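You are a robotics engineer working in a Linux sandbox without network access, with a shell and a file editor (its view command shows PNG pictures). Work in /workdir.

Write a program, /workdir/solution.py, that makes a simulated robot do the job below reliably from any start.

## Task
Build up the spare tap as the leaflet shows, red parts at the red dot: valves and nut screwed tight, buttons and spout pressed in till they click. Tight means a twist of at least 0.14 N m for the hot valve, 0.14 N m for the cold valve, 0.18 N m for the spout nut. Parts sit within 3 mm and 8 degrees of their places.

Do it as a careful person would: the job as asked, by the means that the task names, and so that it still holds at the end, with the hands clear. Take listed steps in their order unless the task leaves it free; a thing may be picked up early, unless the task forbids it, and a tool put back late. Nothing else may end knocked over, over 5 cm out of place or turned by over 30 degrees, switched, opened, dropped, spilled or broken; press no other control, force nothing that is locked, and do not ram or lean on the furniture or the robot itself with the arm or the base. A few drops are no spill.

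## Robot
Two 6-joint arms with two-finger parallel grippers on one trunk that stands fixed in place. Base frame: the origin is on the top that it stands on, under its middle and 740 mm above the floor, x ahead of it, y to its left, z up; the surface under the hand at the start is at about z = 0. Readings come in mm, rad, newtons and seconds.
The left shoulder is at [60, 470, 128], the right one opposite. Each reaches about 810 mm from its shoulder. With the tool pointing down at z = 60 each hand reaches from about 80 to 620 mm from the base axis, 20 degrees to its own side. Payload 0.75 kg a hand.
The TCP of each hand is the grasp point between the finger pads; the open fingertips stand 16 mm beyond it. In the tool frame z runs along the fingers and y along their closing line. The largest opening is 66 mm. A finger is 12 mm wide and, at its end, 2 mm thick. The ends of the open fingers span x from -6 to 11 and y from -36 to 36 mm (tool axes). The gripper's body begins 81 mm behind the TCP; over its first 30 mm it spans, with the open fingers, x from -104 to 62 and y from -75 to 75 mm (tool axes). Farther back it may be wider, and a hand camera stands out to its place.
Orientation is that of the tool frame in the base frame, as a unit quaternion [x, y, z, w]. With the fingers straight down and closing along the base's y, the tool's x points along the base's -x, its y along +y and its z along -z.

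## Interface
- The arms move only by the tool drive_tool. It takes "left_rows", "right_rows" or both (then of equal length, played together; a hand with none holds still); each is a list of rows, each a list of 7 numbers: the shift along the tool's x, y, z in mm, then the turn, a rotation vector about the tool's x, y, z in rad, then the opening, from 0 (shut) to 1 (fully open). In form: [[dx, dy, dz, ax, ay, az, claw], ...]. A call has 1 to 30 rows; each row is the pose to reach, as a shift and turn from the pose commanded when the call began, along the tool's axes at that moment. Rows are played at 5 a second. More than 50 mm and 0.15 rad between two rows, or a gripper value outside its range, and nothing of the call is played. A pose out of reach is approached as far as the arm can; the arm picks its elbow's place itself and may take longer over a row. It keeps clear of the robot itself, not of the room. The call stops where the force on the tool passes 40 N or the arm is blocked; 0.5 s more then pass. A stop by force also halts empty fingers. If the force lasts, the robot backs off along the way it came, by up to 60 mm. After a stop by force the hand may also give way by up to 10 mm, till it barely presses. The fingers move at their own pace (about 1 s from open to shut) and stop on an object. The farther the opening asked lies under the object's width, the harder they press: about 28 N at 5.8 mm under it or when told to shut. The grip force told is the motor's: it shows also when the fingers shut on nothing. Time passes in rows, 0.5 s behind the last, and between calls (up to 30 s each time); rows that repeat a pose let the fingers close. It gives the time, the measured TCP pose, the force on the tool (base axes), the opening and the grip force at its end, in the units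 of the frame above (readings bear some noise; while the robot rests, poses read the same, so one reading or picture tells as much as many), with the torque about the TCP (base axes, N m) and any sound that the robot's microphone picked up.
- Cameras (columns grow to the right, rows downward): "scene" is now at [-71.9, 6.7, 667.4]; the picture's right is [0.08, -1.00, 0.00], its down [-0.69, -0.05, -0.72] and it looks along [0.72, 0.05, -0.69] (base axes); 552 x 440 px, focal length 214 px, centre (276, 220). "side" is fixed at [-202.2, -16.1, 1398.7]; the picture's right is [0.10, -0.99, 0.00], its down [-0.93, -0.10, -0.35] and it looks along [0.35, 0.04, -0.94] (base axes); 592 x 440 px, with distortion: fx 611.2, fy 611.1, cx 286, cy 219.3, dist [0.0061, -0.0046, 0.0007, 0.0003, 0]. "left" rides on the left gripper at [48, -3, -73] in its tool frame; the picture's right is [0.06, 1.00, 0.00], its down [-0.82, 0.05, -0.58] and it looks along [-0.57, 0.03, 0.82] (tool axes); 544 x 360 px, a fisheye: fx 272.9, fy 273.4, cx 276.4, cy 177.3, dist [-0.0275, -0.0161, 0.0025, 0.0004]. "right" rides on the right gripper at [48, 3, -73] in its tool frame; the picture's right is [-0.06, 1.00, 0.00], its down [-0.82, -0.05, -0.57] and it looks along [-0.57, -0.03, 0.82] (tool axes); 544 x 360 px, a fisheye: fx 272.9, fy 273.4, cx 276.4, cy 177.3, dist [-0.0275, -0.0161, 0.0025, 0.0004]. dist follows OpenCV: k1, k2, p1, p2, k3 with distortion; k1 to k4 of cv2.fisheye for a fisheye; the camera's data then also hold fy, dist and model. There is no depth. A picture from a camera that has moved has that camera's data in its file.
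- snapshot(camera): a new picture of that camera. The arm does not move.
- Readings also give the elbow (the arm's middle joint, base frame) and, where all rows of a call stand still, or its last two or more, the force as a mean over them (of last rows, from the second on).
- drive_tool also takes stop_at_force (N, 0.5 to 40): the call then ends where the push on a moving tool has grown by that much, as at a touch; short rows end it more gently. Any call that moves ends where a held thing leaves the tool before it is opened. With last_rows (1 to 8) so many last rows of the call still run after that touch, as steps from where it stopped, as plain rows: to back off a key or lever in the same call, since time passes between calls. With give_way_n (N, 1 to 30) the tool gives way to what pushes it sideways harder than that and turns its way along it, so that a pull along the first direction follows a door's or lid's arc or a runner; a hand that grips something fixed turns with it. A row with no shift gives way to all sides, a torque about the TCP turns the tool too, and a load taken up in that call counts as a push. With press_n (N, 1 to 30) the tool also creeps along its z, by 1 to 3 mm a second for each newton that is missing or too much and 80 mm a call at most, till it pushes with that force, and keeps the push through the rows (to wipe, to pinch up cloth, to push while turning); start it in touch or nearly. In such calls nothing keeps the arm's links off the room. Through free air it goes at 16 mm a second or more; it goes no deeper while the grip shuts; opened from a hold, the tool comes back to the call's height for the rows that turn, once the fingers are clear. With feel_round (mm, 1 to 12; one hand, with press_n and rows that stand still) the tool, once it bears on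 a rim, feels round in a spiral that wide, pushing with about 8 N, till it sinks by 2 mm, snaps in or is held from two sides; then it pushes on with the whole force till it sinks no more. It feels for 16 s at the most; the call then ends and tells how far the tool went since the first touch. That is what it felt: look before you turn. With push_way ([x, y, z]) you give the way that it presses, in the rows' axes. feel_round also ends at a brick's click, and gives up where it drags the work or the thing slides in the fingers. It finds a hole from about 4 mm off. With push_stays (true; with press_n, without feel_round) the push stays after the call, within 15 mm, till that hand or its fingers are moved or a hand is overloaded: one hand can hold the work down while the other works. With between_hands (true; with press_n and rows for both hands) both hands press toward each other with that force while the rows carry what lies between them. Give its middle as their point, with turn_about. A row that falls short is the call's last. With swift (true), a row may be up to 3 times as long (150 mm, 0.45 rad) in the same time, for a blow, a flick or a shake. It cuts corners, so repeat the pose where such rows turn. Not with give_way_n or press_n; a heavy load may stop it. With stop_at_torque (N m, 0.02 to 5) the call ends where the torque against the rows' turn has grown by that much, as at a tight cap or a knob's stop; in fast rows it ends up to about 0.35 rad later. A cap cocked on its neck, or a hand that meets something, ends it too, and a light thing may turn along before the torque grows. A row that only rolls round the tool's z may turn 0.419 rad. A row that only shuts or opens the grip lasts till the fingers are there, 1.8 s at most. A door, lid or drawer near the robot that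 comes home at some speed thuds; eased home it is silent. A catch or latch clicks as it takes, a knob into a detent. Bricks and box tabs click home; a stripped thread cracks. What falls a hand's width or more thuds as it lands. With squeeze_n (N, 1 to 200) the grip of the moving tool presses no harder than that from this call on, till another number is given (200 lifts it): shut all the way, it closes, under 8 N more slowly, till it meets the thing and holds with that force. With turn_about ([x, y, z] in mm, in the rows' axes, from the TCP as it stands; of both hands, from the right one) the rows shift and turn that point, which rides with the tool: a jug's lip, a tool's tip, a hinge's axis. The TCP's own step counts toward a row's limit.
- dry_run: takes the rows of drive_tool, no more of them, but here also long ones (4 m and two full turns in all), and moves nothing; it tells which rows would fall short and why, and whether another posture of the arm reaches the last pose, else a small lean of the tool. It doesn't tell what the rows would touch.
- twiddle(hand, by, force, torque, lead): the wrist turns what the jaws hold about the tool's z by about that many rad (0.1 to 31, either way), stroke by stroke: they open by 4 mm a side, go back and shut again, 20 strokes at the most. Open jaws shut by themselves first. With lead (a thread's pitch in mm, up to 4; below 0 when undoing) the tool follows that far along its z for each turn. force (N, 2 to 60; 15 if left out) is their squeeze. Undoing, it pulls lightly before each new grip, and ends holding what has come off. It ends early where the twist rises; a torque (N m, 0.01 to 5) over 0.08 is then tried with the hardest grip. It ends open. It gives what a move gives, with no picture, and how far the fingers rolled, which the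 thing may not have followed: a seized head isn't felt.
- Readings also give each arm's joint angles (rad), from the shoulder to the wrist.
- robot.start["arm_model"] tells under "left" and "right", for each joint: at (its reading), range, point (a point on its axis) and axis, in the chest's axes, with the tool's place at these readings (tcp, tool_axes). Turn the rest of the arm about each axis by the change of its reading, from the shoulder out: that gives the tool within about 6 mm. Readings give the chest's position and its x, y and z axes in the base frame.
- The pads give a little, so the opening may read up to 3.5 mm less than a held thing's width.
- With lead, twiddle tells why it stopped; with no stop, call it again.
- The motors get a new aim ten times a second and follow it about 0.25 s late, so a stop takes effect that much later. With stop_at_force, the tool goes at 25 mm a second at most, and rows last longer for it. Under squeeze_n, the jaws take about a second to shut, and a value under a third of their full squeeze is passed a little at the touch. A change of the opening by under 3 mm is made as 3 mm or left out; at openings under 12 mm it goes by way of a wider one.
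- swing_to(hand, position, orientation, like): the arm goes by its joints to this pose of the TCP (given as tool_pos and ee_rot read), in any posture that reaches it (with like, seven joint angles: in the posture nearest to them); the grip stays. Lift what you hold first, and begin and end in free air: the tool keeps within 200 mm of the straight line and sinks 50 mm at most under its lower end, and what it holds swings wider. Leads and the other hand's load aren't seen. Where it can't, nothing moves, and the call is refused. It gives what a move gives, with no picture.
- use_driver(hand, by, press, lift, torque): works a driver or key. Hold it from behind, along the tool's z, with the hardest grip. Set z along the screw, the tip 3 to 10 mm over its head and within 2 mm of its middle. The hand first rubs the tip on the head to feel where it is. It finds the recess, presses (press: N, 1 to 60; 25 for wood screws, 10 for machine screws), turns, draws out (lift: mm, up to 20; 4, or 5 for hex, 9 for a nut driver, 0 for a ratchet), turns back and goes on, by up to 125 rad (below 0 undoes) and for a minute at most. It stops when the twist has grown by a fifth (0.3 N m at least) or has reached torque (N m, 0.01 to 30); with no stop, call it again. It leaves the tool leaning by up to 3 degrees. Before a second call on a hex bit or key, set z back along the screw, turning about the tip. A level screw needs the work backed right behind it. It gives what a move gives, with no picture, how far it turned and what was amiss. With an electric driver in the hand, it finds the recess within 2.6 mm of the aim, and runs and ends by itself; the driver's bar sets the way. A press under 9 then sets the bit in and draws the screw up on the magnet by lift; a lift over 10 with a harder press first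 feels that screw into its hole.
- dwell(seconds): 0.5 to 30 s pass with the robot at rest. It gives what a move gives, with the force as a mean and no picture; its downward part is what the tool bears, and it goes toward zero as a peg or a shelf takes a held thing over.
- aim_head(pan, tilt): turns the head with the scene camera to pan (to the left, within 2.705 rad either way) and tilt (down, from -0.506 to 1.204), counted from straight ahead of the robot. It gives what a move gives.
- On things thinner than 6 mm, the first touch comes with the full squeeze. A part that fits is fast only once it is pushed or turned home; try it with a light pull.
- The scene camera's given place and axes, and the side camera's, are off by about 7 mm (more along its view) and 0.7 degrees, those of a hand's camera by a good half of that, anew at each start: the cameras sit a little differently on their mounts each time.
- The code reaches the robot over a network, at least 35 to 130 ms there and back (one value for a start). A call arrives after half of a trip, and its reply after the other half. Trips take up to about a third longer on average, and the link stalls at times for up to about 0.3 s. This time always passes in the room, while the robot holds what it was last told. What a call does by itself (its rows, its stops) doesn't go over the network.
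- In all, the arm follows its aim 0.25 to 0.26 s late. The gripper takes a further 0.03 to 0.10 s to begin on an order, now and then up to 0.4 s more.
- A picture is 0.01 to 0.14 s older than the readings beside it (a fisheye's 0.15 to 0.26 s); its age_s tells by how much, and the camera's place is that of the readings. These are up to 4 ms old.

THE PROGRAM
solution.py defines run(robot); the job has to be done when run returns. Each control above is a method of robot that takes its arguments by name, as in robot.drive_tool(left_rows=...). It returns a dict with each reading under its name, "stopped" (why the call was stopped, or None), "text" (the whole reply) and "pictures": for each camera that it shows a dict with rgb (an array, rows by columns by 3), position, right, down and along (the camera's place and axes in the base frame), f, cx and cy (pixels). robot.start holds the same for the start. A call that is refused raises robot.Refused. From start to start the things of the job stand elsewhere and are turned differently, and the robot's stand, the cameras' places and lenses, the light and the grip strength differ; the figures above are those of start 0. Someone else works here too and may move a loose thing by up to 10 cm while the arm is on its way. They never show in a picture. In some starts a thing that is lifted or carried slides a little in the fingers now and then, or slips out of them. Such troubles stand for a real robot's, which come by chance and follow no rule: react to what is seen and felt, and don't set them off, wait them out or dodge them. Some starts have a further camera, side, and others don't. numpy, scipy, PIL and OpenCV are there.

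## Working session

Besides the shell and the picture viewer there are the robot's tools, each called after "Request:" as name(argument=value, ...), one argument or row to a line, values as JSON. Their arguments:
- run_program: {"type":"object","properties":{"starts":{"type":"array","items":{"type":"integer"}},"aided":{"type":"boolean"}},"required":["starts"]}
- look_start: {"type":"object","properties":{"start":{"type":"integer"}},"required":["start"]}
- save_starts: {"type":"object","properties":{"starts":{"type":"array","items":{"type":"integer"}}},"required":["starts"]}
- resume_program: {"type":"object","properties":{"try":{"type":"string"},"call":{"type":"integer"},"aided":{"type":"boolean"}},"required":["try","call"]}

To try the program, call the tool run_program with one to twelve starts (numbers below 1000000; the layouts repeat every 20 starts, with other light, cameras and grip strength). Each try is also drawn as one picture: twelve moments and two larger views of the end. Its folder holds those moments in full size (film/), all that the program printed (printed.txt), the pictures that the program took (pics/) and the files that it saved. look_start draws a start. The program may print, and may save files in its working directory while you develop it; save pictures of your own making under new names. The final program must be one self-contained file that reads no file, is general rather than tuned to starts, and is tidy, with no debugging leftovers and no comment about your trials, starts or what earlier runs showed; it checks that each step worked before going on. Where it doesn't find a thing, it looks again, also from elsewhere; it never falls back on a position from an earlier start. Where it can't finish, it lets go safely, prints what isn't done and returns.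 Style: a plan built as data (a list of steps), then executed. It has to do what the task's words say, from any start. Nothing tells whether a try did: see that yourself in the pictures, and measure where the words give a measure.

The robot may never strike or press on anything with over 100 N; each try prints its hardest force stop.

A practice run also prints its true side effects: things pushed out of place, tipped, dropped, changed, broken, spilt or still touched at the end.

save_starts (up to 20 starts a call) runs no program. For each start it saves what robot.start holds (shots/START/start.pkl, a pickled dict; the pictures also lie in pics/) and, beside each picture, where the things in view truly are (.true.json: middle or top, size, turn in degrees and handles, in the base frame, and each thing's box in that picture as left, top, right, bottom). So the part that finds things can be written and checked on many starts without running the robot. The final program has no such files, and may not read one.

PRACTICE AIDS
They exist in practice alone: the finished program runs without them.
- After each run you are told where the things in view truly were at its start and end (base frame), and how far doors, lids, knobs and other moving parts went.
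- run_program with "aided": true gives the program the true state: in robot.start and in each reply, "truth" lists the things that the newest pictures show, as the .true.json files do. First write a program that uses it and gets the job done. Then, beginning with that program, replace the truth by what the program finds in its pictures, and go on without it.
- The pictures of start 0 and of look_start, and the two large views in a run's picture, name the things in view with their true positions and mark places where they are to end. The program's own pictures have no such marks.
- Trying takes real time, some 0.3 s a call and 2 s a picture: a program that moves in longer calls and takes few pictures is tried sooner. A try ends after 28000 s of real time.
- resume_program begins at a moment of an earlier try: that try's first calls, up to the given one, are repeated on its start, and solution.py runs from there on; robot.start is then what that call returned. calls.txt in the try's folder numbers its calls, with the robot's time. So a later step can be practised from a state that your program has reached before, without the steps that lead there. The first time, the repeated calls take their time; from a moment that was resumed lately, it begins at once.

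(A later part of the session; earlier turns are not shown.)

```bash
cd /workdir && cat src/h_skills.py
```

```text
# ---------------------------------------------------------------------------
# Handling the parts
# ---------------------------------------------------------------------------

# How a part is held: the fingertips' height over its foot, the width that the jaws read, their
# squeeze, and the place of its axis along the tool's x.
Hold = namedtuple("Hold", "tip width squeeze offset", defaults=(200, 2.4))
HOLDS = {
    "jumper": Hold(26, 6.5), "washer": Hold(-3, 28), "valve": Hold(29, 19.5, offset=1.2), "seal": Hold(-3, 24.5, 5),
    "nut": Hold(5, 35, 14, 1.2), "shroud": Hold(18, 37), "head": Hold(4, 23.3, offset=3.2), "button": Hold(2.5, 16.6),
    "spout": Hold(100, 15.5)}

# How a part goes in, as heights of its foot over the body's: what it has to clear, the stages
# on its way down, and where it ends.
Fit = namedtuple("Fit", "top stages seat")
FITS = {
    "jumper": Fit(58, (51.5, 43, 36), 36), "washer": Fit(71, (58.1,), 56), "valve": Fit(71, (66.5, 55), 48.3),
    "seal": Fit(64, (64,), 62.3), "nut": Fit(66, (58.5,), 53), "shroud": Fit(117.5, (79, 72, 58), 58),
    "head": Fit(117.5, (113, 106.5, 92), 92), "button": Fit(117.5, (112.5,), 111),
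    "spout": Fit(71.5, (66.5, 57, 47, 39.5), 34.8)}
RINGS = {"washer": 1.3, "seal": 0.7}  # mm that a seated ring may be off its port's middle

# A thread's pitch, the hold for the last twist, that twist in N m, and the most that it grows by in a rad.
Thread = namedtuple("Thread", "pitch hold twist stiffness")
THREADS = {"valve": Thread(1.75, Hold(15.5, 24, offset=1.2), 0.23, 2),
           "nut": Thread(1.5, Hold(5, 35, offset=1.2), 0.3, 7)}

# A grip: the tool's pose in the part's frame, from where in that frame the hand comes, how much
# wider than the part it opens, and how much worse than the usual one the grip is.
Grip = namedtuple("Grip", "tool approach hold spare cost", defaults=(20, 0))
LEANS = np.radians(np.arange(-180, 180, 10))
HEAD_BY_ITS_ENDS = Hold(7, 56.5)
CRAMPED = 300  # the cost of a grip from which on the part is better moved first
OFFSETS = np.array([(x, y, 0) for x in np.linspace(-3, 3, 25) for y in np.linspace(-3, 3, 25)])


def nearness(spot, reach):
    return np.exp(-0.5 * ((OFFSETS[:, :2] - spot) ** 2).sum(1) / reach ** 2)


def grip_from_above(kind, yaw, hold=None, lean=0.0):
    hold = hold or HOLDS[kind]
    tool = pose((hold.tip + 6) * Z, rot(yaw * Z) @ rot(lean * Y) @ DOWN) @ pose([-hold.offset, 0, 6 - TIP])
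    return Grip(tool, Z * max(SKINS[kind][:, 2].max() - hold.tip + 14, 30), hold)


def grounded(part, grips):
    """Those grips that can come straight down on the part as it lies, raised so that the fingertips clear the ground."""
    heights, up = apply(part.place, part.skin)[:, 2], part.place[2, :3]
    on_stand = part.stand and np.linalg.norm((part.place - part.stand.place)[:2, 3]) < 4
    for grip in grips:
        for spare in (20, 9):
            tips = apply(part.place @ grip.tool, fingertips(grip.hold.width + spare))[:, 2].min()
            rise = max(heights.min() - (4 if on_stand else 0.5) - tips, 0)
            if rise < 5 and up @ grip.tool[:3, 2] < -0.6:
                yield Grip(pose(rise * up) @ grip.tool, up * max(heights.max() - tips + 14, 30), grip.hold, spare,
                           grip.cost + 6 * rise ** 2 + 4 * (20 - spare))


def stem_grips(leans, usual):
    """Grips on the spout's stem that keep the hand off its bend, best near the usual yaws."""
    grips = []
    for yaw in YAWS:
        for rank, lean in enumerate(np.radians(leans)):
            tool = pose(HOLDS["spout"].tip * Z, rot(yaw * Z) @ rot(lean * Y) @ DOWN) @ pose([-2, 0, -5])
            points = apply(inverse(tool), SKINS["spout"])
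            if (hand_gaps(points[points[:, 2] < -25], HOLDS["spout"].width) > -2).all():
                cost = 60 * rank + 40 * abs(wrap(yaw - np.radians(usual))).min()
                grips.append(Grip(tool, -45 * unit(tool[:3, 2] * [1, 1, 0]), HOLDS["spout"], cost=cost))
    return grips


def bend_grip(side):
    """A grip on the spout's bend from one side, with the fingers closing in its plane and the camera over them."""
    outward, downward = rot(-0.7 * Y) @ X, rot(-0.7 * Y) @ -Z
    pointing, closing = np.cos(1.3) * downward - np.sin(1.3) * side * Y, -side * outward
    tool = pose(SPOUT_BEND * (outward - X) + SPOUT_STEM * Z, np.c_[np.cross(closing, pointing), closing, pointing])
    return Grip(tool @ pose([-2, 0, -5]), 45 * side * Y, HOLDS["spout"])


def carrying_grips(part):
    kind = part.kind
    if kind == "spout":
        grips = stem_grips((-20, -30, 35, 50, 65, 80), [180])
        return grips if tilt_of(part.place) < 0.3 else list(grounded(part, grips))
    leans, yaws = (0, 0.3) if kind in ("jumper", "shroud", "button") else (0,), YAWS[3::6] if kind == "head" else YAWS
    return list(grounded(part, [grip_from_above(kind, yaw, lean=lean) for lean in leans for yaw in yaws]))


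def turning_grips(part):
    """Grips from all sides. The nearer they come to the usual ones, the more upright the part can be set down."""
    ways = [(yaw, None, lean) for yaw in heading(part.place[2]) + YAWS for lean in LEANS if part.kind != "spout"]
    if part.kind == "head":
        ways = [(yaw, HEAD_BY_ITS_ENDS, lean) for yaw in YAWS[::6] for lean in LEANS]
        ways += [(yaw, None, lean) for yaw in YAWS[3::6] for lean in (-0.35, 0, 0.35)]
    return list(grounded(part, [grip_from_above(part.kind, *way)._replace(cost=300 * abs(way[2])) for way in ways]))


class Fitter:
    def __init__(self, robot):
        self.bench = Bench(robot)
        self.arm = self.hold = None
        self.first_round = []
        self.chance = np.random.default_rng(1)

    # -- getting about

    def room(self, arm=None, but=None):
        return Room(self.bench.things, arm or self.arm, but)

    def rest(self):
        side = self.arm.leftward
        return self.bench.calibration.stand() @ pose([200, 340 * side, 240], rot(-0.7 * side * Z) @ DOWN)

    def travel(self, goal):
        """Goes to a pose; by way of the arm's rest if there is no free way otherwise."""
        room, opening, pace = self.room(), *((self.arm.width, 18) if self.load() else (self.arm.opening, 30))
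        path = room.route(goal, opening, pace)
        detour = None if path else room.route(self.rest(), opening, pace)
        if detour:
            self.arm.follow(detour)
            path = room.route(goal, opening, pace)
        if not path:
            raise Setback(f"the {self.arm.side} hand finds no free way")
        self.arm.follow(path)

    def use(self, arm):
        if self.arm not in (None, arm):
            self.travel(self.rest())
        self.arm = arm

    def watch(self, part, least=FAIR_MATCH):
        """Looks, and makes sure that the part is where it is thought to be."""
        self.bench.look(self.arm)
        if part.match < least:
            raise Lost(f"the {part.kind} isn't where it was")

    def watch_load(self, part):
        """Looks at the held part, which may have slid or swung in the fingers."""
        sighting = self.bench.look(self.arm)
        frame, axis = sighting.frame(part), np.r_[part.place[:3, 2], 0, 0, 0]
        doubt = part.loosened(spread([0.5, 0.1, 0.5], [8 if part.kind in RINGS else 1, 8, 2]) + 9 * np.outer(axis, axis))
        find = locate([sighting.picture], part.solids, frame @ part.place,
                      turning(frame) @ doubt @ turning(frame).T, sighting.scenery(part))
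        if find.match > part.match + 0.05:
            part.place, part.doubt, part.match = inverse(frame) @ find.place, part.doubt + doubt / 25, find.match
        if part.match < FAINT_MATCH:
            raise Lost(f"the {part.kind} doesn't show in the fingers")

    def spot(self, port, height=0.0, yaw=0.0):
        return self.bench.body.place @ pose([0, port, height], rot(yaw * Z))

    # -- finding

    def hover(self, spot, offset, yaws):
        """Brings the hand that gets there more easily to where it looks down on a spot. Tells whether one did."""
        choices = []
        for arm in self.bench.arms.values():
            room = self.room(arm)
            for rank, yaw in enumerate(yaws):
                tool = pose(spot, rot(yaw * arm.leftward * Z)) @ pose(offset, DOWN)
                cost = room.awkwardness([tool], FULL_OPENING) + 12 * rank - arm.leftward * spot[1] / 2
                choices.append((cost + 20 * (arm is not self.arm), arm, tool))
        cost, arm, tool = min(choices, key=lambda choice: choice[0])
        if cost < np.inf:
            self.use(arm)
            arm.opening = FULL_OPENING
            self.travel(tool)
        return cost < np.inf

    def look_round(self):
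        side = self.arm.leftward if self.arm else -1
        sightings = [self.bench.look(self.arm) for spot in ROUND * [1, side, 1] if self.hover(spot, OVERVIEW, (0, -0.4))]
        pictures = [sighting.picture for sighting in sightings if sighting.match > FAIR_MATCH]
        if not pictures:
            raise Setback("the hands' pictures don't show the board")
        return pictures

    def survey(self, parts):
        """Finds all parts, and the port with the red dot."""
        things, pictures = self.bench.things, self.first_round
        for arm in self.bench.arms.values():
            self.bench.look(arm, Picture(self.bench.robot.start["pictures"][arm.side]))
        for _ in range(3):
            pictures[:] = self.look_round()
            for kind in FINDING_ORDER:
                missing = [part for part in parts if part.kind == kind and part not in things]
                if missing:
                    pick_out(pictures, missing, things)
            if all(part in things for part in parts):
                left, right = (redness(pictures, "dot", self.spot(side * DOT_Y), things) for side in (1, -1))
                return np.sign(left - right) * PORT_Y
        raise Setback("no sight of the " + ", ".join(sorted({part.kind for part in parts if part not in things})))

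    def inspect(self, part, port, places):
        """Looks closely, from several sides, whether a part is near one of these places; if so, it is known again."""
        things, pictures = self.bench.things, []
        part.place = places[0]
        top = np.r_[apply(part.place, part.middle)[:2], apply(part.place, part.skin)[:, 2].max()]
        for yaws in ((0.7, 0.3), (-0.3, 0), (-1.3, -0.9)):
            things.append(part)
            try:
                there = self.hover(top, CLOSE_UP, yaws)
            finally:
                things.remove(part)
            pictures += [self.bench.look(self.arm).picture] if there else []
        find = fits_near(pictures, part, places, scenery_of(things))[0]
        part.place = flipped(part, find.place) if part.kind in RINGS and find.place[2, 2] < 0 else find.place
        part.doubt = 4 * find.doubt
        if find.match > (FAINT_MATCH if self.sits(part, port) else FAIR_MATCH):
            things.append(part)
        return part in things

    def find_again(self, part, port):
        things = self.bench.things
        if part in things:
            things.remove(part)
        pictures = self.look_round()
        for picture in pictures:
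            picture.compare(min(self.first_round, key=lambda first: np.linalg.norm(first.eye - picture.eye)))
            discount(picture, [thing for thing in things if thing.kind not in FIXTURES])
        for places in leads(pictures, part, self.spot(port, FITS[part.kind].stages[-1]), scenery_of(things), self.chance):
            if self.inspect(part, port, places):
                return
        raise Lost(f"no sight of the {part.kind}")

    # -- taking and letting go

    def best_spot(self, arm, part, port, in_hand):
        """The part's yaw at which the hand has most room to put it in, and the cost of that."""
        fit, room = FITS[part.kind], self.room(arm, but=part)
        yaws = YAWS[::6] if part.kind == "head" else YAWS
        costs = [room.awkwardness([self.spot(port, height, yaw) @ inverse(in_hand) for height in (fit.top + 10, fit.stages[-1])],
                                  HOLDS[part.kind].width + 9) + 20 * abs(wrap(yaw)) * (part.kind == "spout") for yaw in yaws]
        return yaws[np.argmin(costs)], min(costs)

    def best_grip(self, arm, part, grips, onward=()):
        """The grip with which the arm best takes the part and holds it at some further places, and its cost."""
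        def cost(grip):
            tools = [part.place @ pose(share * grip.approach) @ grip.tool for share in (0, 0.5, 1, 1.5)]
            tools += [place @ pose(share * grip.approach) @ grip.tool for place in onward for share in (0, 1)]
            opening = min(grip.hold.width + grip.spare, FULL_OPENING)
            return grip.cost + room.awkwardness(tools, opening) + 200 * room.snags(tools[0], grip.hold.width, opening) ** 0.5

        room = self.room(arm, but=part)
        return min(((grip, cost(grip)) for grip in grips), key=lambda choice: choice[1], default=(None, np.inf))

    def close_on(self, part, grip, within=1.0):
        """Brings the open fingers from near by to their grip, and shuts them."""
        arm = self.arm
        self.hold = hold = grip.hold
        pads = np.array([hold.offset, 0, TIP - 4])
        if np.linalg.norm(arm.miss(part.place @ grip.tool, pads)[:3]) > 5:
            arm.move(part.place @ pose(8 * unit(grip.approach)) @ grip.tool, part.place @ grip.tool, pace=8)
            self.watch(part, FAINT_MATCH)
        arm.trim(part.place @ grip.tool, pads, within, leeway=1.0)
        arm.jaws(0, squeeze_n=hold.squeeze)
        if abs(arm.width - hold.width) > 3:
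            raise Lost(f"the fingers closed to {arm.width:.0f} mm, not on the {part.kind}")

    def take(self, part, choice):
        cost, arm, grip = choice
        if cost == np.inf:
            raise Lost(f"no hand gets at the {part.kind}")
        self.use(arm)
        arm.opening = min(grip.hold.width + grip.spare, FULL_OPENING)
        self.travel(part.place @ pose(grip.approach) @ grip.tool)
        part.doubt = part.loosened(rough_doubt(part.kind) / 1.5)
        self.watch(part, FAINT_MATCH + 0.02)
        self.close_on(part, grip)

    def lift(self, part):
        """Looks where the closing fingers have put the part, and raises it, slowly at first."""
        part.doubt = part.loosened(spread([1, 1, 0.1], [0.5, 0.5, 3]))
        self.bench.look(self.arm)
        part.home = part.place
        for arm in self.bench.arms.values():
            arm.clicked = False
        part.hand_to(self.arm)
        part.place[:3, 3] -= Y * apply(part.place, HOLDS[part.kind].tip * Z)[1]
        heights = (2, 4, 6, 9, 14, 50 if part.kind == "spout" else 30)
        self.arm.move(*[raised(self.arm.tool(), height) for height in heights], pace=10)
        self.watch_load(part)

    def choose_hand(self, part, grips, port=None, onward=()):
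        """The cost, the arm and the grip for the easiest way to take the part and, given a port, to put it in."""
        choices = []
        for arm in self.bench.arms.values():
< truncated lines 291-322 >
...for other in self.bench.arms.values())
            return np.hypot(spot[0] + 60, spot[1] - 2 * port) + max(55 - room.tree.query(spot + 15 * Z)[0], 0) ** 2 - 800 * handy

        arm, room = self.arm, self.room()
        spots = sorted((drawback(spot), *spot) for spot in TILES * [0.8, 0.7, 0] if arm.reaches(spot))
        turns = [rot(yaw * Z) @ rot(lean * Y) @ DOWN for yaw in YAWS[::2] for lean in np.radians(np.arange(-56, 57, 7))]
        choices = []
        for extra, *spot in spots[:5]:
            for turn in turns:
                tool = pose(spot - turn @ apply(part.place, part.middle), turn)
                tool = raised(tool, 0.7 - room.lowest(tool))
                choices.append((extra + cost(tool), tool @ part.place))
        return min(choices, key=lambda choice: choice[0])[1]

    def put_down(self, part, place):
        self.travel(raised(place, 40) @ inverse(part.place))
        self.watch_load(part)
        self.arm.move(*[raised(place, height) @ inverse(part.place) for height in (6, 3, 0)], pace=8)
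        self.let_go(part, 50 * Z)

    def let_go(self, part, away):
        """Opens the fingers a little and draws them away by this step."""
        if part.holder:
            part.hand_to(None)
        self.arm.release(self.arm.width + 9)
        self.arm.move(pose(away) @ self.arm.tool(), pace=12)

    # -- setbacks

    def load(self):
        return next((thing for thing in self.bench.things if thing.holder), None)

    def back_off(self):
        """Keeps what is still held, lets go of anything else, and raises the hand."""
        arm, part = self.arm, self.load()
        arm.jaws(arm.opening)
        if part and abs(arm.width - self.hold.width) > 3:
            part.hand_to(None)
            self.bench.things.remove(part)
        arm.release(0 if self.load() else arm.width + 9)
        room = self.room()
        arm.move(room.above(arm.tool(), max(CROSSING, room.lowest(arm.tool()) + 25)), pace=12)

    def recover(self, part, port, lost):
        self.back_off()
        if part not in self.bench.things or lost and not part.holder:
            self.find_again(part, port)

    def withdraw(self, after_setback):
        """Puts back what is still held, and takes the hand away from the work."""
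        if self.arm:
            if after_setback:
                self.back_off()
            if self.load():
                self.put_down(self.load(), self.load().home)
            self.travel(self.rest())

    # -- putting in

    def misfit(self, part, port, height=0.0):
        """How far the part's foot is beside and above a height in a port, in mm, and how far it is askew, in degrees."""
        place = inverse(self.spot(port, height)) @ part.where()
        turn = abs(wrap(heading(place[:3, 0]), np.pi / 2)) * (part.kind == "head")
        return np.hypot(*place[:2, 3]), place[2, 3], np.degrees(max(tilt_of(place), turn))

    def sits(self, part, port, height=None, within=3.0):
        """Whether the part is in its port by itself, as deep as it goes unpressed or down to the given height."""
        beside, above, askew = self.misfit(part, port, height or FITS[part.kind].stages[-1])
        return not part.holder and max(beside, above, askew / 2.3) < within and above > -15

    def bring(self, part, port):
        """Fetches the part and holds it over its port. Tells the yaw that it is to go in with."""
        if not part.holder:
            self.fetch(part, port)
        fit = FITS[part.kind]
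        yaw, _ = self.best_spot(self.arm, part, port, part.place)
        self.travel(self.spot(port, fit.top + 14, yaw) @ inverse(part.place))
        self.watch_load(part)
        over = min(fit.stages[0] + 11, fit.top + 7)
        self.arm.move(*[self.spot(port, height, yaw) @ inverse(part.place) for height in (fit.top + 7, over)], pace=10)
        self.watch_load(part)
        return yaw

    def put_in(self, part, port):
        """Brings the part down into its port, stage by stage; it is still held at the end. Where it catches,
        it is lifted and set down where the way in is then most likely to be."""
        yaw, stages = self.bring(part, port), FITS[part.kind].stages
        arm, chances, offset = self.arm, nearness(0, 0.8), np.zeros(3)
        for height in stages:
            for attempt in range(14):
                foot, before, offset = part.place[:3, 3], offset, OFFSETS[chances.argmax()]
                step = arm.miss(self.spot(port, height - 1) @ pose(before, rot(yaw * Z)) @ inverse(part.place), foot)
                step[3:] *= height == stages[0]
                if attempt:
                    step = step * [0.6, 0.6, 0, 0.3, 0.3, 0.3] + np.r_[np.clip(arm.force[2] / 4 - 1.5, -1.5, 1.5) * Z, 0, 0, 0]
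                rise = 14 if height == stages[0] else 11 if attempt else -step[2]
                arm.peck(step + np.r_[offset - before, 0, 0, 0], foot, rise)
                if attempt % 3 == 1 or height == stages[-1]:
                    self.watch_load(part)
                reached = (inverse(self.spot(port, height)) @ part.where())[:3, 3]
                if reached[2] < 1.8:
                    chances = chances * nearness(reached[:2], 1.0)
                    break
                chances = chances * (1 - 0.6 * nearness(reached[:2], 0.6))
            else:
                raise Setback(f"the {part.kind} doesn't go in")

    def check(self, part, port, height):
        """Looks whether the part sits in its port."""
        part.place = self.spot(port, height, self.yaw_of(part))
        part.doubt = spread([1, 1, 1.5], [1.5, 1.5, 12])
        self.watch(part, FAINT_MATCH)
        if not self.sits(part, port, height, within=2.2):
            raise Setback("the {} sits {:.1f} mm beside and {:.1f} mm above its place, {:.0f} degrees askew".format(
                part.kind, *self.misfit(part, port, height)))

    def lay_in(self, part, port):
        if not self.sits(part, port, within=2.2):
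            self.put_in(part, port)
            self.let_go(part, grip_from_above(part.kind, 0).approach)
            self.check(part, port, FITS[part.kind].stages[-1])

    # -- rings

    def drop_ring(self, part, port):
        """Lets the ring go with the fingertips just over the port's rim."""
        yaw, rim = self.bring(part, port), FITS[part.kind].stages[0]
        for within in (1.5, 0.4):
            goal = self.spot(port, 0, yaw) @ inverse(part.place)
            self.arm.trim(raised(goal, rim + 1.7 - self.room().lowest(goal)), part.place[:3, 3], within, leeway=within + 0.4)
            self.watch_load(part)
        self.let_go(part, 30 * Z)

    def view_ring(self, part, port):
        """Looks from two sides at a ring that lies on its port."""
        part.place = self.spot(port, FITS[part.kind].seat)
        part.doubt = spread([2, 2, 0.5], [2, 2, 1])
        self.bench.look(self.arm)
        yaw = heading((inverse(part.place) @ self.arm.tool())[:3, 0])
        grip, _ = self.best_grip(self.arm, part, [grip_from_above(part.kind, yaw + turn) for turn in (-1.7, -1.3, 1.3, 1.7)])
        self.travel(part.place @ pose(grip.approach) @ grip.tool)
        self.watch(part, FAINT_MATCH)

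    def centre_ring(self, part, port):
        """Pushes a ring that lies on the rim to the port's middle, with fingers that close on that middle."""
        arm, hold, middle = self.arm, HOLDS[part.kind], self.spot(port, FITS[part.kind].stages[0] + 1)
        aside = (inverse(middle) @ part.place)[:2, 3]
        yaw, part.place = heading(aside) + np.pi / 2, middle
        grip, _ = self.best_grip(arm, part, [grip_from_above(part.kind, yaw + turn) for turn in (0, np.pi)])
        arm.opening = hold.width + 10 + 2 * np.linalg.norm(aside)
        self.travel(middle @ pose(8 * Z) @ grip.tool)
        self.bench.look(arm)
        arm.trim(middle @ grip.tool, np.array([hold.offset, 0, TIP]), 0.5, leeway=0.6)
        arm.jaws(2 * part.skin[:, 0].max())
        self.let_go(part, 30 * Z)

    def lay_ring(self, part, port):
        if part.holder or self.misfit(part, port)[0] > 9:
            self.drop_ring(part, port)
        for slack in (1, 1.1, 1.25, 1.4, 1.6):
            self.view_ring(part, port)
            if self.misfit(part, port)[0] < slack * RINGS[part.kind]:
                return
            self.centre_ring(part, port)
        raise Setback(f"the {part.kind} doesn't sink into its seat")

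    # -- screwing

    def free_rolls(self, part, opening):
        """How far the open hand can roll back and on from where it is, in rad."""
        room, tool, reach = self.room(but=part), self.arm.tool(), []
        least = min(room.gaps(tool, opening).min(), 6) - 3
        for way in (-1, 1):
            angles = np.arange(0, 2.85 - way * self.arm.rolled(), 0.1)
            tight = [room.gaps(tool @ pose(axes=rot(way * angle * Z)), opening).min() < least for angle in angles]
            reach.append(way * 0.1 * max(np.argmax(tight + [True]) - 1, 0))
        return reach

    def regrip(self, part, port, hold, most):
        """Lets go of a screwed part, rolls back and takes it again. Tells the twist that the wrist's friction shows."""
        arm = self.arm
        arm.release(max(hold.width, arm.width) + 12)
        arm.roll(max(self.free_rolls(part, arm.width)[0], -most))
        friction = abs(arm.twist())
        part.place = self.spot(port, (inverse(self.spot(port)) @ part.place)[2, 3], heading(part.place[:3, 0]))
        part.doubt = spread([0.3, 0.3, 1.0], [0.3, 0.3, 20])
        self.watch(part, FAINT_MATCH)
        yaw = heading((inverse(part.place) @ arm.tool())[:3, 1]) - np.pi / 2
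        self.close_on(part, grip_from_above(part.kind, yaw, hold), 0.8)
        return friction

    def tighten(self, part, port):
        """Twists on in small steps. Tells whether the part withstood the whole twist three times running."""
        thread, arm, withstood = THREADS[part.kind], self.arm, 0
        goal = thread.twist + self.regrip(part, port, thread.hold, most=1.5)
        end = arm.rolled() + min(self.free_rolls(part, arm.width)[1], 1.5)
        for _ in range(60):
            arm.roll(max(goal + 0.08 - max(arm.twist(), 0), 0.01) / thread.stiffness)
            withstood = withstood + 1 if arm.twist() >= goal else 0
            if withstood == 3 or arm.rolled() > end:
                break
        return withstood == 3

    def screw_in(self, part, port):
        thread, fit = THREADS[part.kind], FITS[part.kind]
        if self.sits(part, port):
            self.take(part, self.choose_hand(part, carrying_grips(part)))
        else:
            self.put_in(part, port)
            part.hand_to(None)
        arm, friction = self.arm, 0.05
        for _ in range(16):
            start, angle = arm.rolled(), self.free_rolls(part, arm.width)[1]
            stopped = arm.roll(angle, angle * thread.pitch / (2 * np.pi), rate=0.25, stop_at_torque=0.12)
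            turned = arm.rolled() - start
            part.place = part.place @ pose(-Z * turned * thread.pitch / (2 * np.pi), rot(-turned * Z))
            if (stopped or arm.twist() > friction + 0.11) and self.tighten(part, port):
                break
            friction = self.regrip(part, port, HOLDS[part.kind], most=6)
        else:
            raise Setback(f"the {part.kind} doesn't come tight")
        self.let_go(part, grip_from_above(part.kind, 0, thread.hold).approach)
        self.check(part, port, fit.seat)

    # -- pressing

    def clicked(self):
        """Whether something has clicked since the last part was picked up."""
        return any(arm.clicked for arm in self.bench.arms.values())

    def press(self, point):
        """Presses down harder and harder with a point of the tool's frame, till something clicks."""
        arm, start = self.arm, apply(self.arm.tool(), point)
        for force in np.arange(4, 36, 1.5):
            arm.bear(force * Z, point)
            if self.clicked() or np.linalg.norm(apply(arm.tool(), point) - start) > 9:
                break
        for share in (0.5, 0.1, 0):
            arm.bear(share * force * Z, point)

    def press_button(self, part, port):
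        fit = FITS[part.kind]
        self.lay_in(part, port)
        arm, tips = self.arm, np.array([3.2, 0, TIP])
        top = part.place @ pose(part.skin[:, 2].max() * Z)
        goal = pose(top[:3, 3], rot(Z * heading(-arm.tool()[:3, 0])) @ DOWN) @ pose(-tips)
        arm.jaws(0, squeeze_n=200)
        arm.move(raised(goal, 25), raised(goal, 8), pace=8)
        for height in (6, 3, -2):
            arm.peck(arm.miss(raised(goal, height), tips), tips)
        self.press(tips)
        arm.move(raised(arm.tool(), 25), pace=12)
        arm.jaws(40)
        if not self.clicked():
            raise Setback("the button doesn't click")
        self.check(part, port, fit.seat)

    # -- the spout

    def yaw_of(self, part):
        return heading((inverse(self.bench.body.place) @ part.place)[:3, 0])

    def view_spout(self, part, port):
        """Looks at the spout from the front. While it is loose, it leans toward its outlet."""
        self.arm.opening = FULL_OPENING
        self.travel(self.spot(port) @ pose([-160, 0, 190], rot(-0.44 * Y) @ DOWN))
        part.place = self.spot(port, FITS["spout"].seat + 1, self.yaw_of(part)) @ nudge(np.r_[0, 0, 0, -0.04 * Y], 20 * Z)
        part.doubt = turning(part.place) @ spread([0.5, 0.3, 1.5], [0.7, 1.5, 8]) @ turning(part.place).T
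        self.watch(part)

    def leave_spout(self, part):
        self.let_go(part, -45 * unit(self.arm.tool()[:3, 2] * [1, 1, 0]))

    def swivel(self, part, port):
        """Turns the loose spout toward the front."""
        angles = np.linspace(0, np.clip(self.yaw_of(part), -2, 2), 13)[1:]
        turns = [self.spot(port, 0, -angle) @ inverse(self.spot(port)) for angle in angles]
        grips = stem_grips([-40], [90, 270])
        self.take(part, self.choose_hand(part, grips, onward=[turn @ part.place for turn in turns[2::3]]))
        self.arm.move(*[turn @ self.arm.tool() for turn in turns])
        part.place = turns[-1] @ part.place
        self.leave_spout(part)

    def fit_spout(self, part, port):
        if not self.sits(part, port, within=3.5):
            self.put_in(part, port)
            self.leave_spout(part)
        for _ in range(5):
            self.view_spout(part, port)
            if abs(self.yaw_of(part)) < np.radians(2):
                break
            self.swivel(part, port)
        else:
            raise Setback("the spout doesn't turn to the front")
        self.take(part, self.choose_hand(part, [bend_grip(1), bend_grip(-1)]))
        upright = self.spot(port, (inverse(self.spot(port)) @ part.place)[2, 3])
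        self.arm.move(upright @ inverse(part.place) @ self.arm.tool(), pace=3)
        part.place = upright
        self.press(apply(inverse(self.arm.tool()), [*upright[:2, 3], self.arm.tool()[2, 3]]))
        self.leave_spout(part)
        if not self.clicked():
            raise Setback("the spout doesn't click")
        self.view_spout(part, port)
```

```bash
cd /workdir && sed -n 289,324p src/h_skills.py && cat src/y_plan.py
```

```text
        choices = []
        for arm in self.bench.arms.values():
            grip, cost = self.best_grip(arm, part, grips, onward)
            later = self.best_spot(arm, part, port, inverse(grip.tool))[1] if cost < np.inf and port is not None else 0
            choices.append((cost + later + 5 * (arm is not self.arm), cost if later < np.inf else later, arm, grip))
        return min(choices, key=lambda choice: choice[0])[1:]

    def fetch(self, part, port):
        """Picks the part up, ready to be put in. One that lies badly is first stood on a free spot."""
        for _ in range(6):
            choice = usual = self.choose_hand(part, carrying_grips(part), port)
            if usual[0] > CRAMPED:
                choice = min(usual, self.choose_hand(part, turning_grips(part)), key=lambda choice: choice[0])
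            self.take(part, choice)
            self.lift(part)
            if choice is usual:
                return
            self.put_down(part, self.free_spot(part, port))
            self.bench.things.remove(part)
            if tilt_of(part.place) > 0.3 or not self.inspect(part, port, [laid_down(part, part.place)]):
                self.find_again(part, port)
        raise Lost(f"the {part.kind} doesn't come to stand")

    def free_spot(self, part, port):
        """A roomy place near its port for the held part. There it stands as upright as the hand can lean or,
        if it would topple, it lies with its top toward the arm, which then leans further to take it."""
        def cost(tool):
            place = tool @ part.place
            stands = tilt_of(place) < (0.25 if part.kind == "valve" else 0.62)
            lying = 1 + abs(tilt_of(place) - 1.6) + angle_between(place[:3, 2], arm.shoulder() - place[:3, 3]) / 4
            return room.awkwardness([tool, raised(tool, 60)], arm.width + 9) + 400 * (tilt_of(place) if stands else lying)

        def drawback(spot):
            handy = any(other.reaches(spot) and other.reaches(self.spot(port, 60)[:3, 3]) for other in self.bench.arms.values())
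            return np.hypot(spot[0] + 60, spot[1] - 2 * port) + max(55 - room.tree.query(spot + 15 * Z)[0], 0) ** 2 - 800 * handy



# ---------------------------------------------------------------------------
# The plan
# ---------------------------------------------------------------------------

HOT, MIDDLE, COLD = 1, 0, -1  # the ports, counted toward the red dot
ATTEMPTS = 7
Step = namedtuple("Step", "text skill kind port colour", defaults=(None,))
PLAN = [
    Step("jumper into the hot port", Fitter.lay_in, "jumper", HOT),
    Step("jumper into the cold port", Fitter.lay_in, "jumper", COLD),
    Step("washer onto the cold port", Fitter.lay_ring, "washer", COLD),
    Step("washer onto the hot port", Fitter.lay_ring, "washer", HOT),
    Step("hot valve screwed tight", Fitter.screw_in, "valve", HOT, "red"),
    Step("cold valve screwed tight", Fitter.screw_in, "valve", COLD, "blue"),
    Step("seal onto the middle port", Fitter.lay_ring, "seal", MIDDLE),
    Step("spout nut screwed tight", Fitter.screw_in, "nut", MIDDLE),
    Step("shroud over the cold valve", Fitter.lay_in, "shroud", COLD),
    Step("shroud over the hot valve", Fitter.lay_in, "shroud", HOT),
    Step("cross head onto the hot valve", Fitter.lay_in, "head", HOT),
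    Step("cross head onto the cold valve", Fitter.lay_in, "head", COLD),
    Step("blue button pressed in", Fitter.press_button, "button", COLD, "blue"),
    Step("red button pressed in", Fitter.press_button, "button", HOT, "red"),
    Step("spout pressed in", Fitter.fit_spout, "spout", MIDDLE),
]


def carry_out(fitter, step, part, port):
    """Tries a step till it has worked."""
    setback = None
    for _ in range(ATTEMPTS):
        try:
            if setback:
                fitter.recover(part, port, isinstance(setback, Lost))
            return step.skill(fitter, part, port)
        except (Setback, fitter.bench.robot.Refused) as error:
            print(f"{step.text}: {error}")
            setback = error
    raise setback


def run(robot):
    fitter, waiting = None, list(PLAN)
    try:
        fitter = Fitter(robot)
        spare = [Thing(step.kind, colour=step.colour) for step in PLAN]
        hot_port = fitter.survey(spare)
        for step in PLAN:
            port = step.port * hot_port
            part = min((part for part in spare if (part.kind, part.colour) == (step.kind, step.colour)),
                       key=lambda part: abs(part.place[1, 3] - port))
            spare.remove(part)
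            carry_out(fitter, step, part, port)
            waiting.remove(step)
    except (Setback, robot.Refused) as error:
        print(f"Giving up: {error}")
    try:
        if fitter:
            fitter.withdraw(after_setback=bool(waiting))
    except (Setback, robot.Refused) as error:
        print(f"The hands aren't clear: {error}")
    print("Not done: " + "; ".join(step.text for step in waiting) if waiting else "The tap is built.")
```

```bash
cd /workdir && cat src/d_arm.py
```

```text
# ---------------------------------------------------------------------------
# The arms
# ---------------------------------------------------------------------------

DOWN = np.diag([-1.0, 1.0, -1.0])
FULL_OPENING = 66.0
JOINTS = [0, 1, 3, 4, 5, 6]
LEAST_ELBOW, LEAST_WRIST = 0.45, 0.2  # rad; a straighter arm is hard to steer
SAG = 1e-6 * np.array([0, 39, 28, 45, 64, 0])  # rad that a joint sags for each mm of the tool's lever
FRICTION_LAG = 0.0027  # rad that a sliding joint without a load trails its aim
STIFFNESS = np.array([100, 250, 220, 40, 40, 8.5])  # N m / rad


class Setback(Exception):
    """A step didn't go as it should."""


class Lost(Setback):
    """A part isn't where it was thought to be."""


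class Linkage:
    """An arm's kinematics in the base frame."""

    def __init__(self, model, chest):
        self.rest = np.array(model["at"])[JOINTS]
        self.limits = np.array(model["range"])[JOINTS]
        self.axes = unit(np.array(model["axis"])[JOINTS])
        self.points = np.array(model["point"])[JOINTS] + chest
        tool_axes = Rotation.from_matrix(np.array(model["tool_axes"]).T).as_matrix()
        self.tool = pose(np.array(model["tcp"]) + chest, tool_axes)
        self.waist_way, self.roll_way = np.sign(self.axes[0] @ Z), np.sign(self.axes[5] @ tool_axes[:, 2])

    def forward(self, joints):
        """The tool's pose, and its step for each joint's turn."""
        link, axes, points = np.eye(4), [], []
        for axis, point, angle in zip(self.axes, self.points, joints - self.rest):
            axes.append(link[:3, :3] @ axis)
            points.append(apply(link, point))
            link = link @ nudge(np.r_[0, 0, 0, axis * angle], point)
        tool = link @ self.tool
        return tool, np.hstack([np.cross(axes, tool[:3, 3] - np.array(points)), axes]).T

    def solve(self, goal, joints):
        """The joint angles near the given ones that put the tool at a pose; None if there are none."""
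        for _ in range(30):
            tool, rates = self.forward(joints)
            miss = step_to(tool, goal)
            if abs(miss[:3]).max() < 0.01 and abs(miss[3:]).max() < 1e-4:
                return joints
            change = np.linalg.lstsq(rates, miss, rcond=None)[0]
            joints = joints + change / max(1, abs(change).max() / 0.3)
        return None

    def allows(self, joints, margin=0.05):
        return joints is not None and ((joints > self.limits[:, 0] + margin) & (joints < self.limits[:, 1] - margin)).all()


class Calibration:
    """A Kalman filter for where the hands truly are in the board's frame.

    Its state is a correction to the base's pose and, for each arm, the offsets of its joints,
    the sag of three of them, and a remainder that holds only near the present posture.
    """

    REMAINDER = spread([1.0, 1.0, 0.6], 0.12)

    def __init__(self, base, doubt):
        self.base, self.arms = base, []
        self.state = np.zeros(36)
        self.doubt = np.zeros((36, 36))
        self.doubt[:6, :6] = doubt
        for first in (6, 21):
            self.doubt[first:first + 9, first:first + 9] = np.diag(np.radians([1.3] * 6 + [0.4] * 3) ** 2)
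            self.doubt[first + 9:first + 15, first + 9:first + 15] = self.REMAINDER

    def stand(self, state=None):
        """The base's pose in the board's frame."""
        return nudge((self.state if state is None else state)[:6], np.zeros(3)) @ self.base

    def bend(self, arm, joints, state):
        own = state[arm.slots]
        load = arm.linkage.forward(joints)[1][2] / 400
        return own[:6] + np.r_[0, own[6] * load[1], own[7] * load[2], 0, own[8] * load[4], 0]

    def tool(self, arm, joints, state=None):
        state = self.state if state is None else state
        bent = arm.linkage.forward(joints + self.bend(arm, joints, state))[0]
        return self.stand(state) @ stepped(bent, state[arm.slots][9:])

    def joints_for(self, arm, goal, joints):
        goal = stepped(inverse(self.stand()) @ goal, -self.state[arm.slots][9:])
        bent = arm.linkage.solve(goal, joints + self.bend(arm, joints, self.state))
        return None if bent is None else bent - self.bend(arm, bent, self.state)

    def camera_rates(self, arm):
        """The camera's step for a change in each part of the state."""
        eye = self.tool(arm, arm.joints) @ arm.mount
        rates = np.zeros((6, len(self.state)))
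        for slot in [*range(6), *arm.slots]:
            state = self.state + 1e-4 * (np.arange(len(self.state)) == slot)
            rates[:, slot] = step_to(eye, self.tool(arm, arm.joints, state) @ arm.mount) / 1e-4
        return rates

    def travel(self, arm, distance):
        keep, slots = np.exp(-distance / 200), arm.slots[9:]
        self.state[slots] *= keep
        self.doubt[slots] *= keep
        self.doubt[:, slots] *= keep
        self.doubt[np.ix_(slots, slots)] += (1 - keep ** 2) * self.REMAINDER + spread(0.1, 0.04)

    def learn(self, rates, step, remaining):
        """Takes in a picture, which moved the camera by step and left it with the covariance remaining."""
        before = rates @ self.doubt @ rates.T
        gain = self.doubt @ rates.T @ np.linalg.inv(before)
        self.state = self.state + gain @ step
        self.doubt = self.doubt - gain @ (before - remaining) @ gain.T


class Arm:
    """An arm's readings and moves. Its poses are the true ones, in the board's frame."""

    def __init__(self, robot, side, calibration):
        self.robot, self.side, self.calibration = robot, side, calibration
        self.leftward, first = (1, 6) if side == "left" else (-1, 21)
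        self.slots = first + np.arange(15)
        calibration.arms.append(self)
        self.linkage = Linkage(robot.start["arm_model"][side], np.array(robot.start["chest position"]))
        self.joints = None
        self.read(robot.start)
        self.aim = self.joints
        self.droop = np.zeros(6)
        self.adrift = True
        self.clicked = False
        self.opening = self.width
        self.mount = self.find_mount(Picture(robot.start["pictures"][side]))

    def find_mount(self, picture):
        """The camera's pose on the hand, from where it sees the open fingers."""
        told = picture.eye = inverse(self.linkage.forward(self.joints)[0]) @ picture.eye
        doubt, rows = spread(4.5, 0.3), finger_edges(self.width)
        tips = rows[rows[:, 0, 2] > -25]
        picture.eye = stepped(told, -search([(picture, tips)], told[:3, 3], spread(4.5, 0.01)))
        plain = 0.5 * picture.smooth @ COLOUR_AXES.T / np.float32(np.percentile(picture.smooth, 70))
        for widths in ((4, 2.5), (2.5, 1.5), (1, 0.8)):
            edges = Edges([(picture, rows[picture.inside(picture.pixels(rows[:, 0]))])], 10, plain)
            step, _ = settle(edges, -edges.rates(picture.eye[:3, 3]), np.linalg.inv(doubt), step_to(picture.eye, told), widths)
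            picture.eye = stepped(picture.eye, step)
        return picture.eye

    def read(self, reply):
        told = pose(reply[f"{self.side}_tool_pos"], Rotation.from_quat(reply[f"{self.side}_ee_rot"]).as_matrix())
        rough = np.array(reply[f"{self.side}_joint angles"])[JOINTS]
        joints = self.linkage.solve(told, rough)
        joints = rough if joints is None else joints
        if self.joints is not None:
            self.calibration.travel(self, abs(joints - self.joints) @ [400, 300, 300, 150, 150, 60])
        self.joints = joints
        self.width = reply[f"{self.side}_grip_width"]
        self.force = np.array(reply[f"{self.side}_ft_force"])
        self.torque = np.array(reply[f"{self.side}_ft_torque"])
        return reply

    def tool(self):
        return self.calibration.tool(self, self.joints)

    def shoulder(self):
        return apply(self.calibration.stand(), self.linkage.points[1])

    def posture(self, goal):
        """The joint angles for a pose, with the wrist bent as at the start; None if it is out of easy reach."""
        joints, shoulder = self.linkage.rest.copy(), self.shoulder()
        ahead = self.calibration.tool(self, joints)[:3, 3] - shoulder
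        joints[0] += self.linkage.waist_way * wrap(heading(goal[:3, 3] - shoulder) - heading(ahead))
        across = (inverse(self.calibration.tool(self, joints)) @ goal)[:3, 1]
        joints[5] += self.linkage.roll_way * (heading(across) - np.pi / 2)
        joints = self.calibration.joints_for(self, goal, joints)
        if joints is not None:
            joints[5] = wrap(joints[5])
        easy = self.linkage.allows(joints) and joints[2] > LEAST_ELBOW and abs(joints[4]) > LEAST_WRIST
        return joints if easy else None

    def reaches(self, spot):
        return self.posture(pose(spot + 80 * Z, DOWN)) is not None

    def path(self, goals, pace=35, joints=None):
        """Joint angles along straight lines through the goals, pace mm apart; None if the arm can't follow."""
        joints = self.joints if joints is None else joints
        start, found = self.calibration.tool(self, joints), []
        for goal in goals:
            step = step_to(start, goal)
            count = int(np.ceil(max(np.linalg.norm(step[:3]) / pace, np.linalg.norm(step[3:]) / 0.12, 1)))
            for share in np.arange(1, count + 1) / count:
                joints = self.calibration.joints_for(self, stepped(start, share * step), joints)
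                if not self.linkage.allows(joints, 0.01):
                    return None
                found.append(joints)
            start = goal
        return found

    def sweep(self, start, end, shift=45, turn=0.14):
        """Joint angles that run evenly from one posture to another, in steps that fit into rows."""
        rates = self.linkage.forward((start + end) / 2)[1] @ (end - start)
        count = int(np.ceil(max(np.linalg.norm(rates[:3]) / shift, np.linalg.norm(rates[3:]) / turn, 1)))
        return list(np.linspace(start, end, count + 1)[1:])

    def send(self, rows, aim, **options):
        rows = [[*map(float, row), min(self.opening / FULL_OPENING, 1.0)] for row in rows]
        reply = self.read(self.robot.drive_tool(**{f"{self.side}_rows": rows}, **options))
        self.aim = aim
        for arm in self.calibration.arms if reply["stopped"] else ():
            arm.aim, arm.adrift = arm.joints, True
        self.clicked |= "click" in str(reply.get("heard"))
        return reply

    def play(self, aims, **options):
        """Sends the joints' aims as rows."""
        aims = [aim for start, end in zip([self.aim, *aims], aims) for aim in self.sweep(start, end)]
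        for first in range(0, len(aims), 30):
            back = inverse(self.linkage.forward(self.aim)[0])
            moves = [back @ self.linkage.forward(aim)[0] for aim in aims[first:first + 30]]
            rows = [np.r_[move[:3, 3], rotvec(move)] for move in moves]
            stopped = self.send(rows, aims[first:first + 30][-1], **options)["stopped"]
            if stopped:
                raise Setback(f"the {self.side} arm stopped: {stopped}")

    def anchor(self):
        """At the start and after a stop the robot's aim isn't known exactly; a swing on the spot sets it anew."""
        self.adrift, self.droop = False, np.zeros(6)
        self.aim = self.aim_for(self.joints)
        tool = self.linkage.forward(self.aim)[0]
        self.read(self.robot.swing_to(
            hand=self.side, position=tool[:3, 3].tolist(), like=np.insert(self.aim, 2, 0).tolist(),
            orientation=Rotation.from_matrix(tool[:3, :3]).as_quat().tolist()))

    def aim_for(self, joints, way=0):
        """The aim that drags the joints to these angles against their friction, each in its way; 0 lets it rest."""
        sag = SAG * self.linkage.forward(joints)[1][2]
        return joints + self.droop + sag + way * (FRICTION_LAG + abs(sag) / 2)

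    def follow(self, path, ease=(0.3, 0.1, 0, 0)):
        """Follows joint angles in free air, and learns from what is missing at the end."""
        if self.adrift:
            self.anchor()
        aims, reached = [], self.joints
        for joints in path:
            change = (joints - reached) * (abs(joints - reached) > 0.0007)
            reached = reached + change
            aims.append(self.aim_for(reached, np.sign(change)))
        self.play(aims[:-1] + [aims[-1] - share * change for share in ease])
        if np.linalg.norm(self.force) < 7:
            self.droop = 0.9 * self.droop + 0.25 * (change != 0) * np.clip(reached - self.joints, -0.01, 0.01)

    def move(self, *goals, pace=35):
        path = self.path(goals, pace)
        if path is None:
            raise Setback(f"the {self.side} arm can't reach that far")
        self.follow(path)

    def miss(self, goal, point):
        """The step that a point of the tool's frame still has to make for the tool to be at the goal."""
        return step_to(self.tool() @ pose(point), goal @ pose(point))

    def rates(self, point):
        """The step that a point of the tool's frame makes for each joint's turn."""
        tool, rates = self.linkage.forward(self.joints)
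        rates[:3] += np.cross(rates[3:].T, tool[:3, :3] @ point).T
        return turning(self.calibration.stand()) @ rates

    def peck(self, step, point, rise=14):
        """Lifts the tool and sets it down again with its aim moved by a step. The joints trail alike each time."""
        ways = np.linalg.inv(self.rates(point))
        base = self.aim + ways @ step
        self.play([base + ways[:, 2] * rise * share for share in (0.6, 1, 1, 0.65, 0.35, 0.15, 0, 0)])

    def bear(self, force, point):
        """Moves the aim toward where a point of the tool's frame bears just this force, given in the base's axes."""
        tool, rates = self.linkage.forward(self.joints)
        lever = tool[:3, :3] @ point / 1000
        missing = np.r_[(force - self.force) / 1000, np.cross(lever, force) - self.torque]
        self.play([self.aim - 0.6 * missing @ rates / STIFFNESS] * 2)

    def roll(self, angle, sink=0.0, rate=0.4, **options):
        """Turns the tool about its z axis and sinks along it. Tells whether something stopped it."""
        count = int(np.ceil(abs(angle) / rate + 1e-6))
        rows = [np.array([0, 0, sink, 0, 0, angle]) * min(row / count, 1) for row in range(1, count + 2)]
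        aim = self.linkage.forward(self.aim)[0] @ pose(sink * Z, rot(angle * Z))
        aim = self.linkage.solve(aim, self.aim + self.linkage.roll_way * angle * np.eye(6)[5])
        return self.send(rows, aim, **options)["stopped"]

    def nod(self, miss, point):
        """Makes up a miss by way of a tilt about the point: joints that slide stop better than joints that stick start."""
        rates = self.rates(point)
        tilt = np.r_[0, 0, 0, 0.04 * (rates[3:, 3] + rates[3:, 4])]
        tilted, goal = (self.joints + np.linalg.solve(rates, step) for step in (miss - tilt, miss))
        self.follow([tilted, goal], ease=(1, 0.6, 0.3, 0.1, 0, 0))

    def trim(self, goal, point, within, leeway):
        """Brings a point of the tool's frame as near to its goal as asked, sideways and in height; later, half as near."""
        for slack in np.linspace(1, 2, 12):
            miss = self.miss(goal, point)
            if np.hypot(*miss[:2]) < slack * within and abs(miss[2]) < slack * leeway and np.linalg.norm(miss[3:]) < 0.025:
                return
            self.nod(miss, point)
        raise Setback(f"something is in the {self.side} hand's way")

    def jaws(self, opening, **options):
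        """Takes the strain off the joints, so that a jolt doesn't move them, and then works the fingers."""
        self.play([self.aim_for(self.joints)])
        self.opening = float(np.clip(opening, 0, FULL_OPENING))
        self.send(np.zeros((3, 6)), self.aim, **options)

    def release(self, opening):
        """Takes the strain off the joints and opens the fingers."""
        self.opening = min(opening, FULL_OPENING)
        self.play([self.aim_for(self.joints)] * 3)

    def rolled(self):
        """The wrist's turn about the tool's z from the middle of its range."""
        return self.linkage.roll_way * self.joints[5]

    def twist(self):
        """The torque with which the wrist turns on, in N m."""
        return -self.torque @ self.linkage.forward(self.joints)[0][:3, 2]
```

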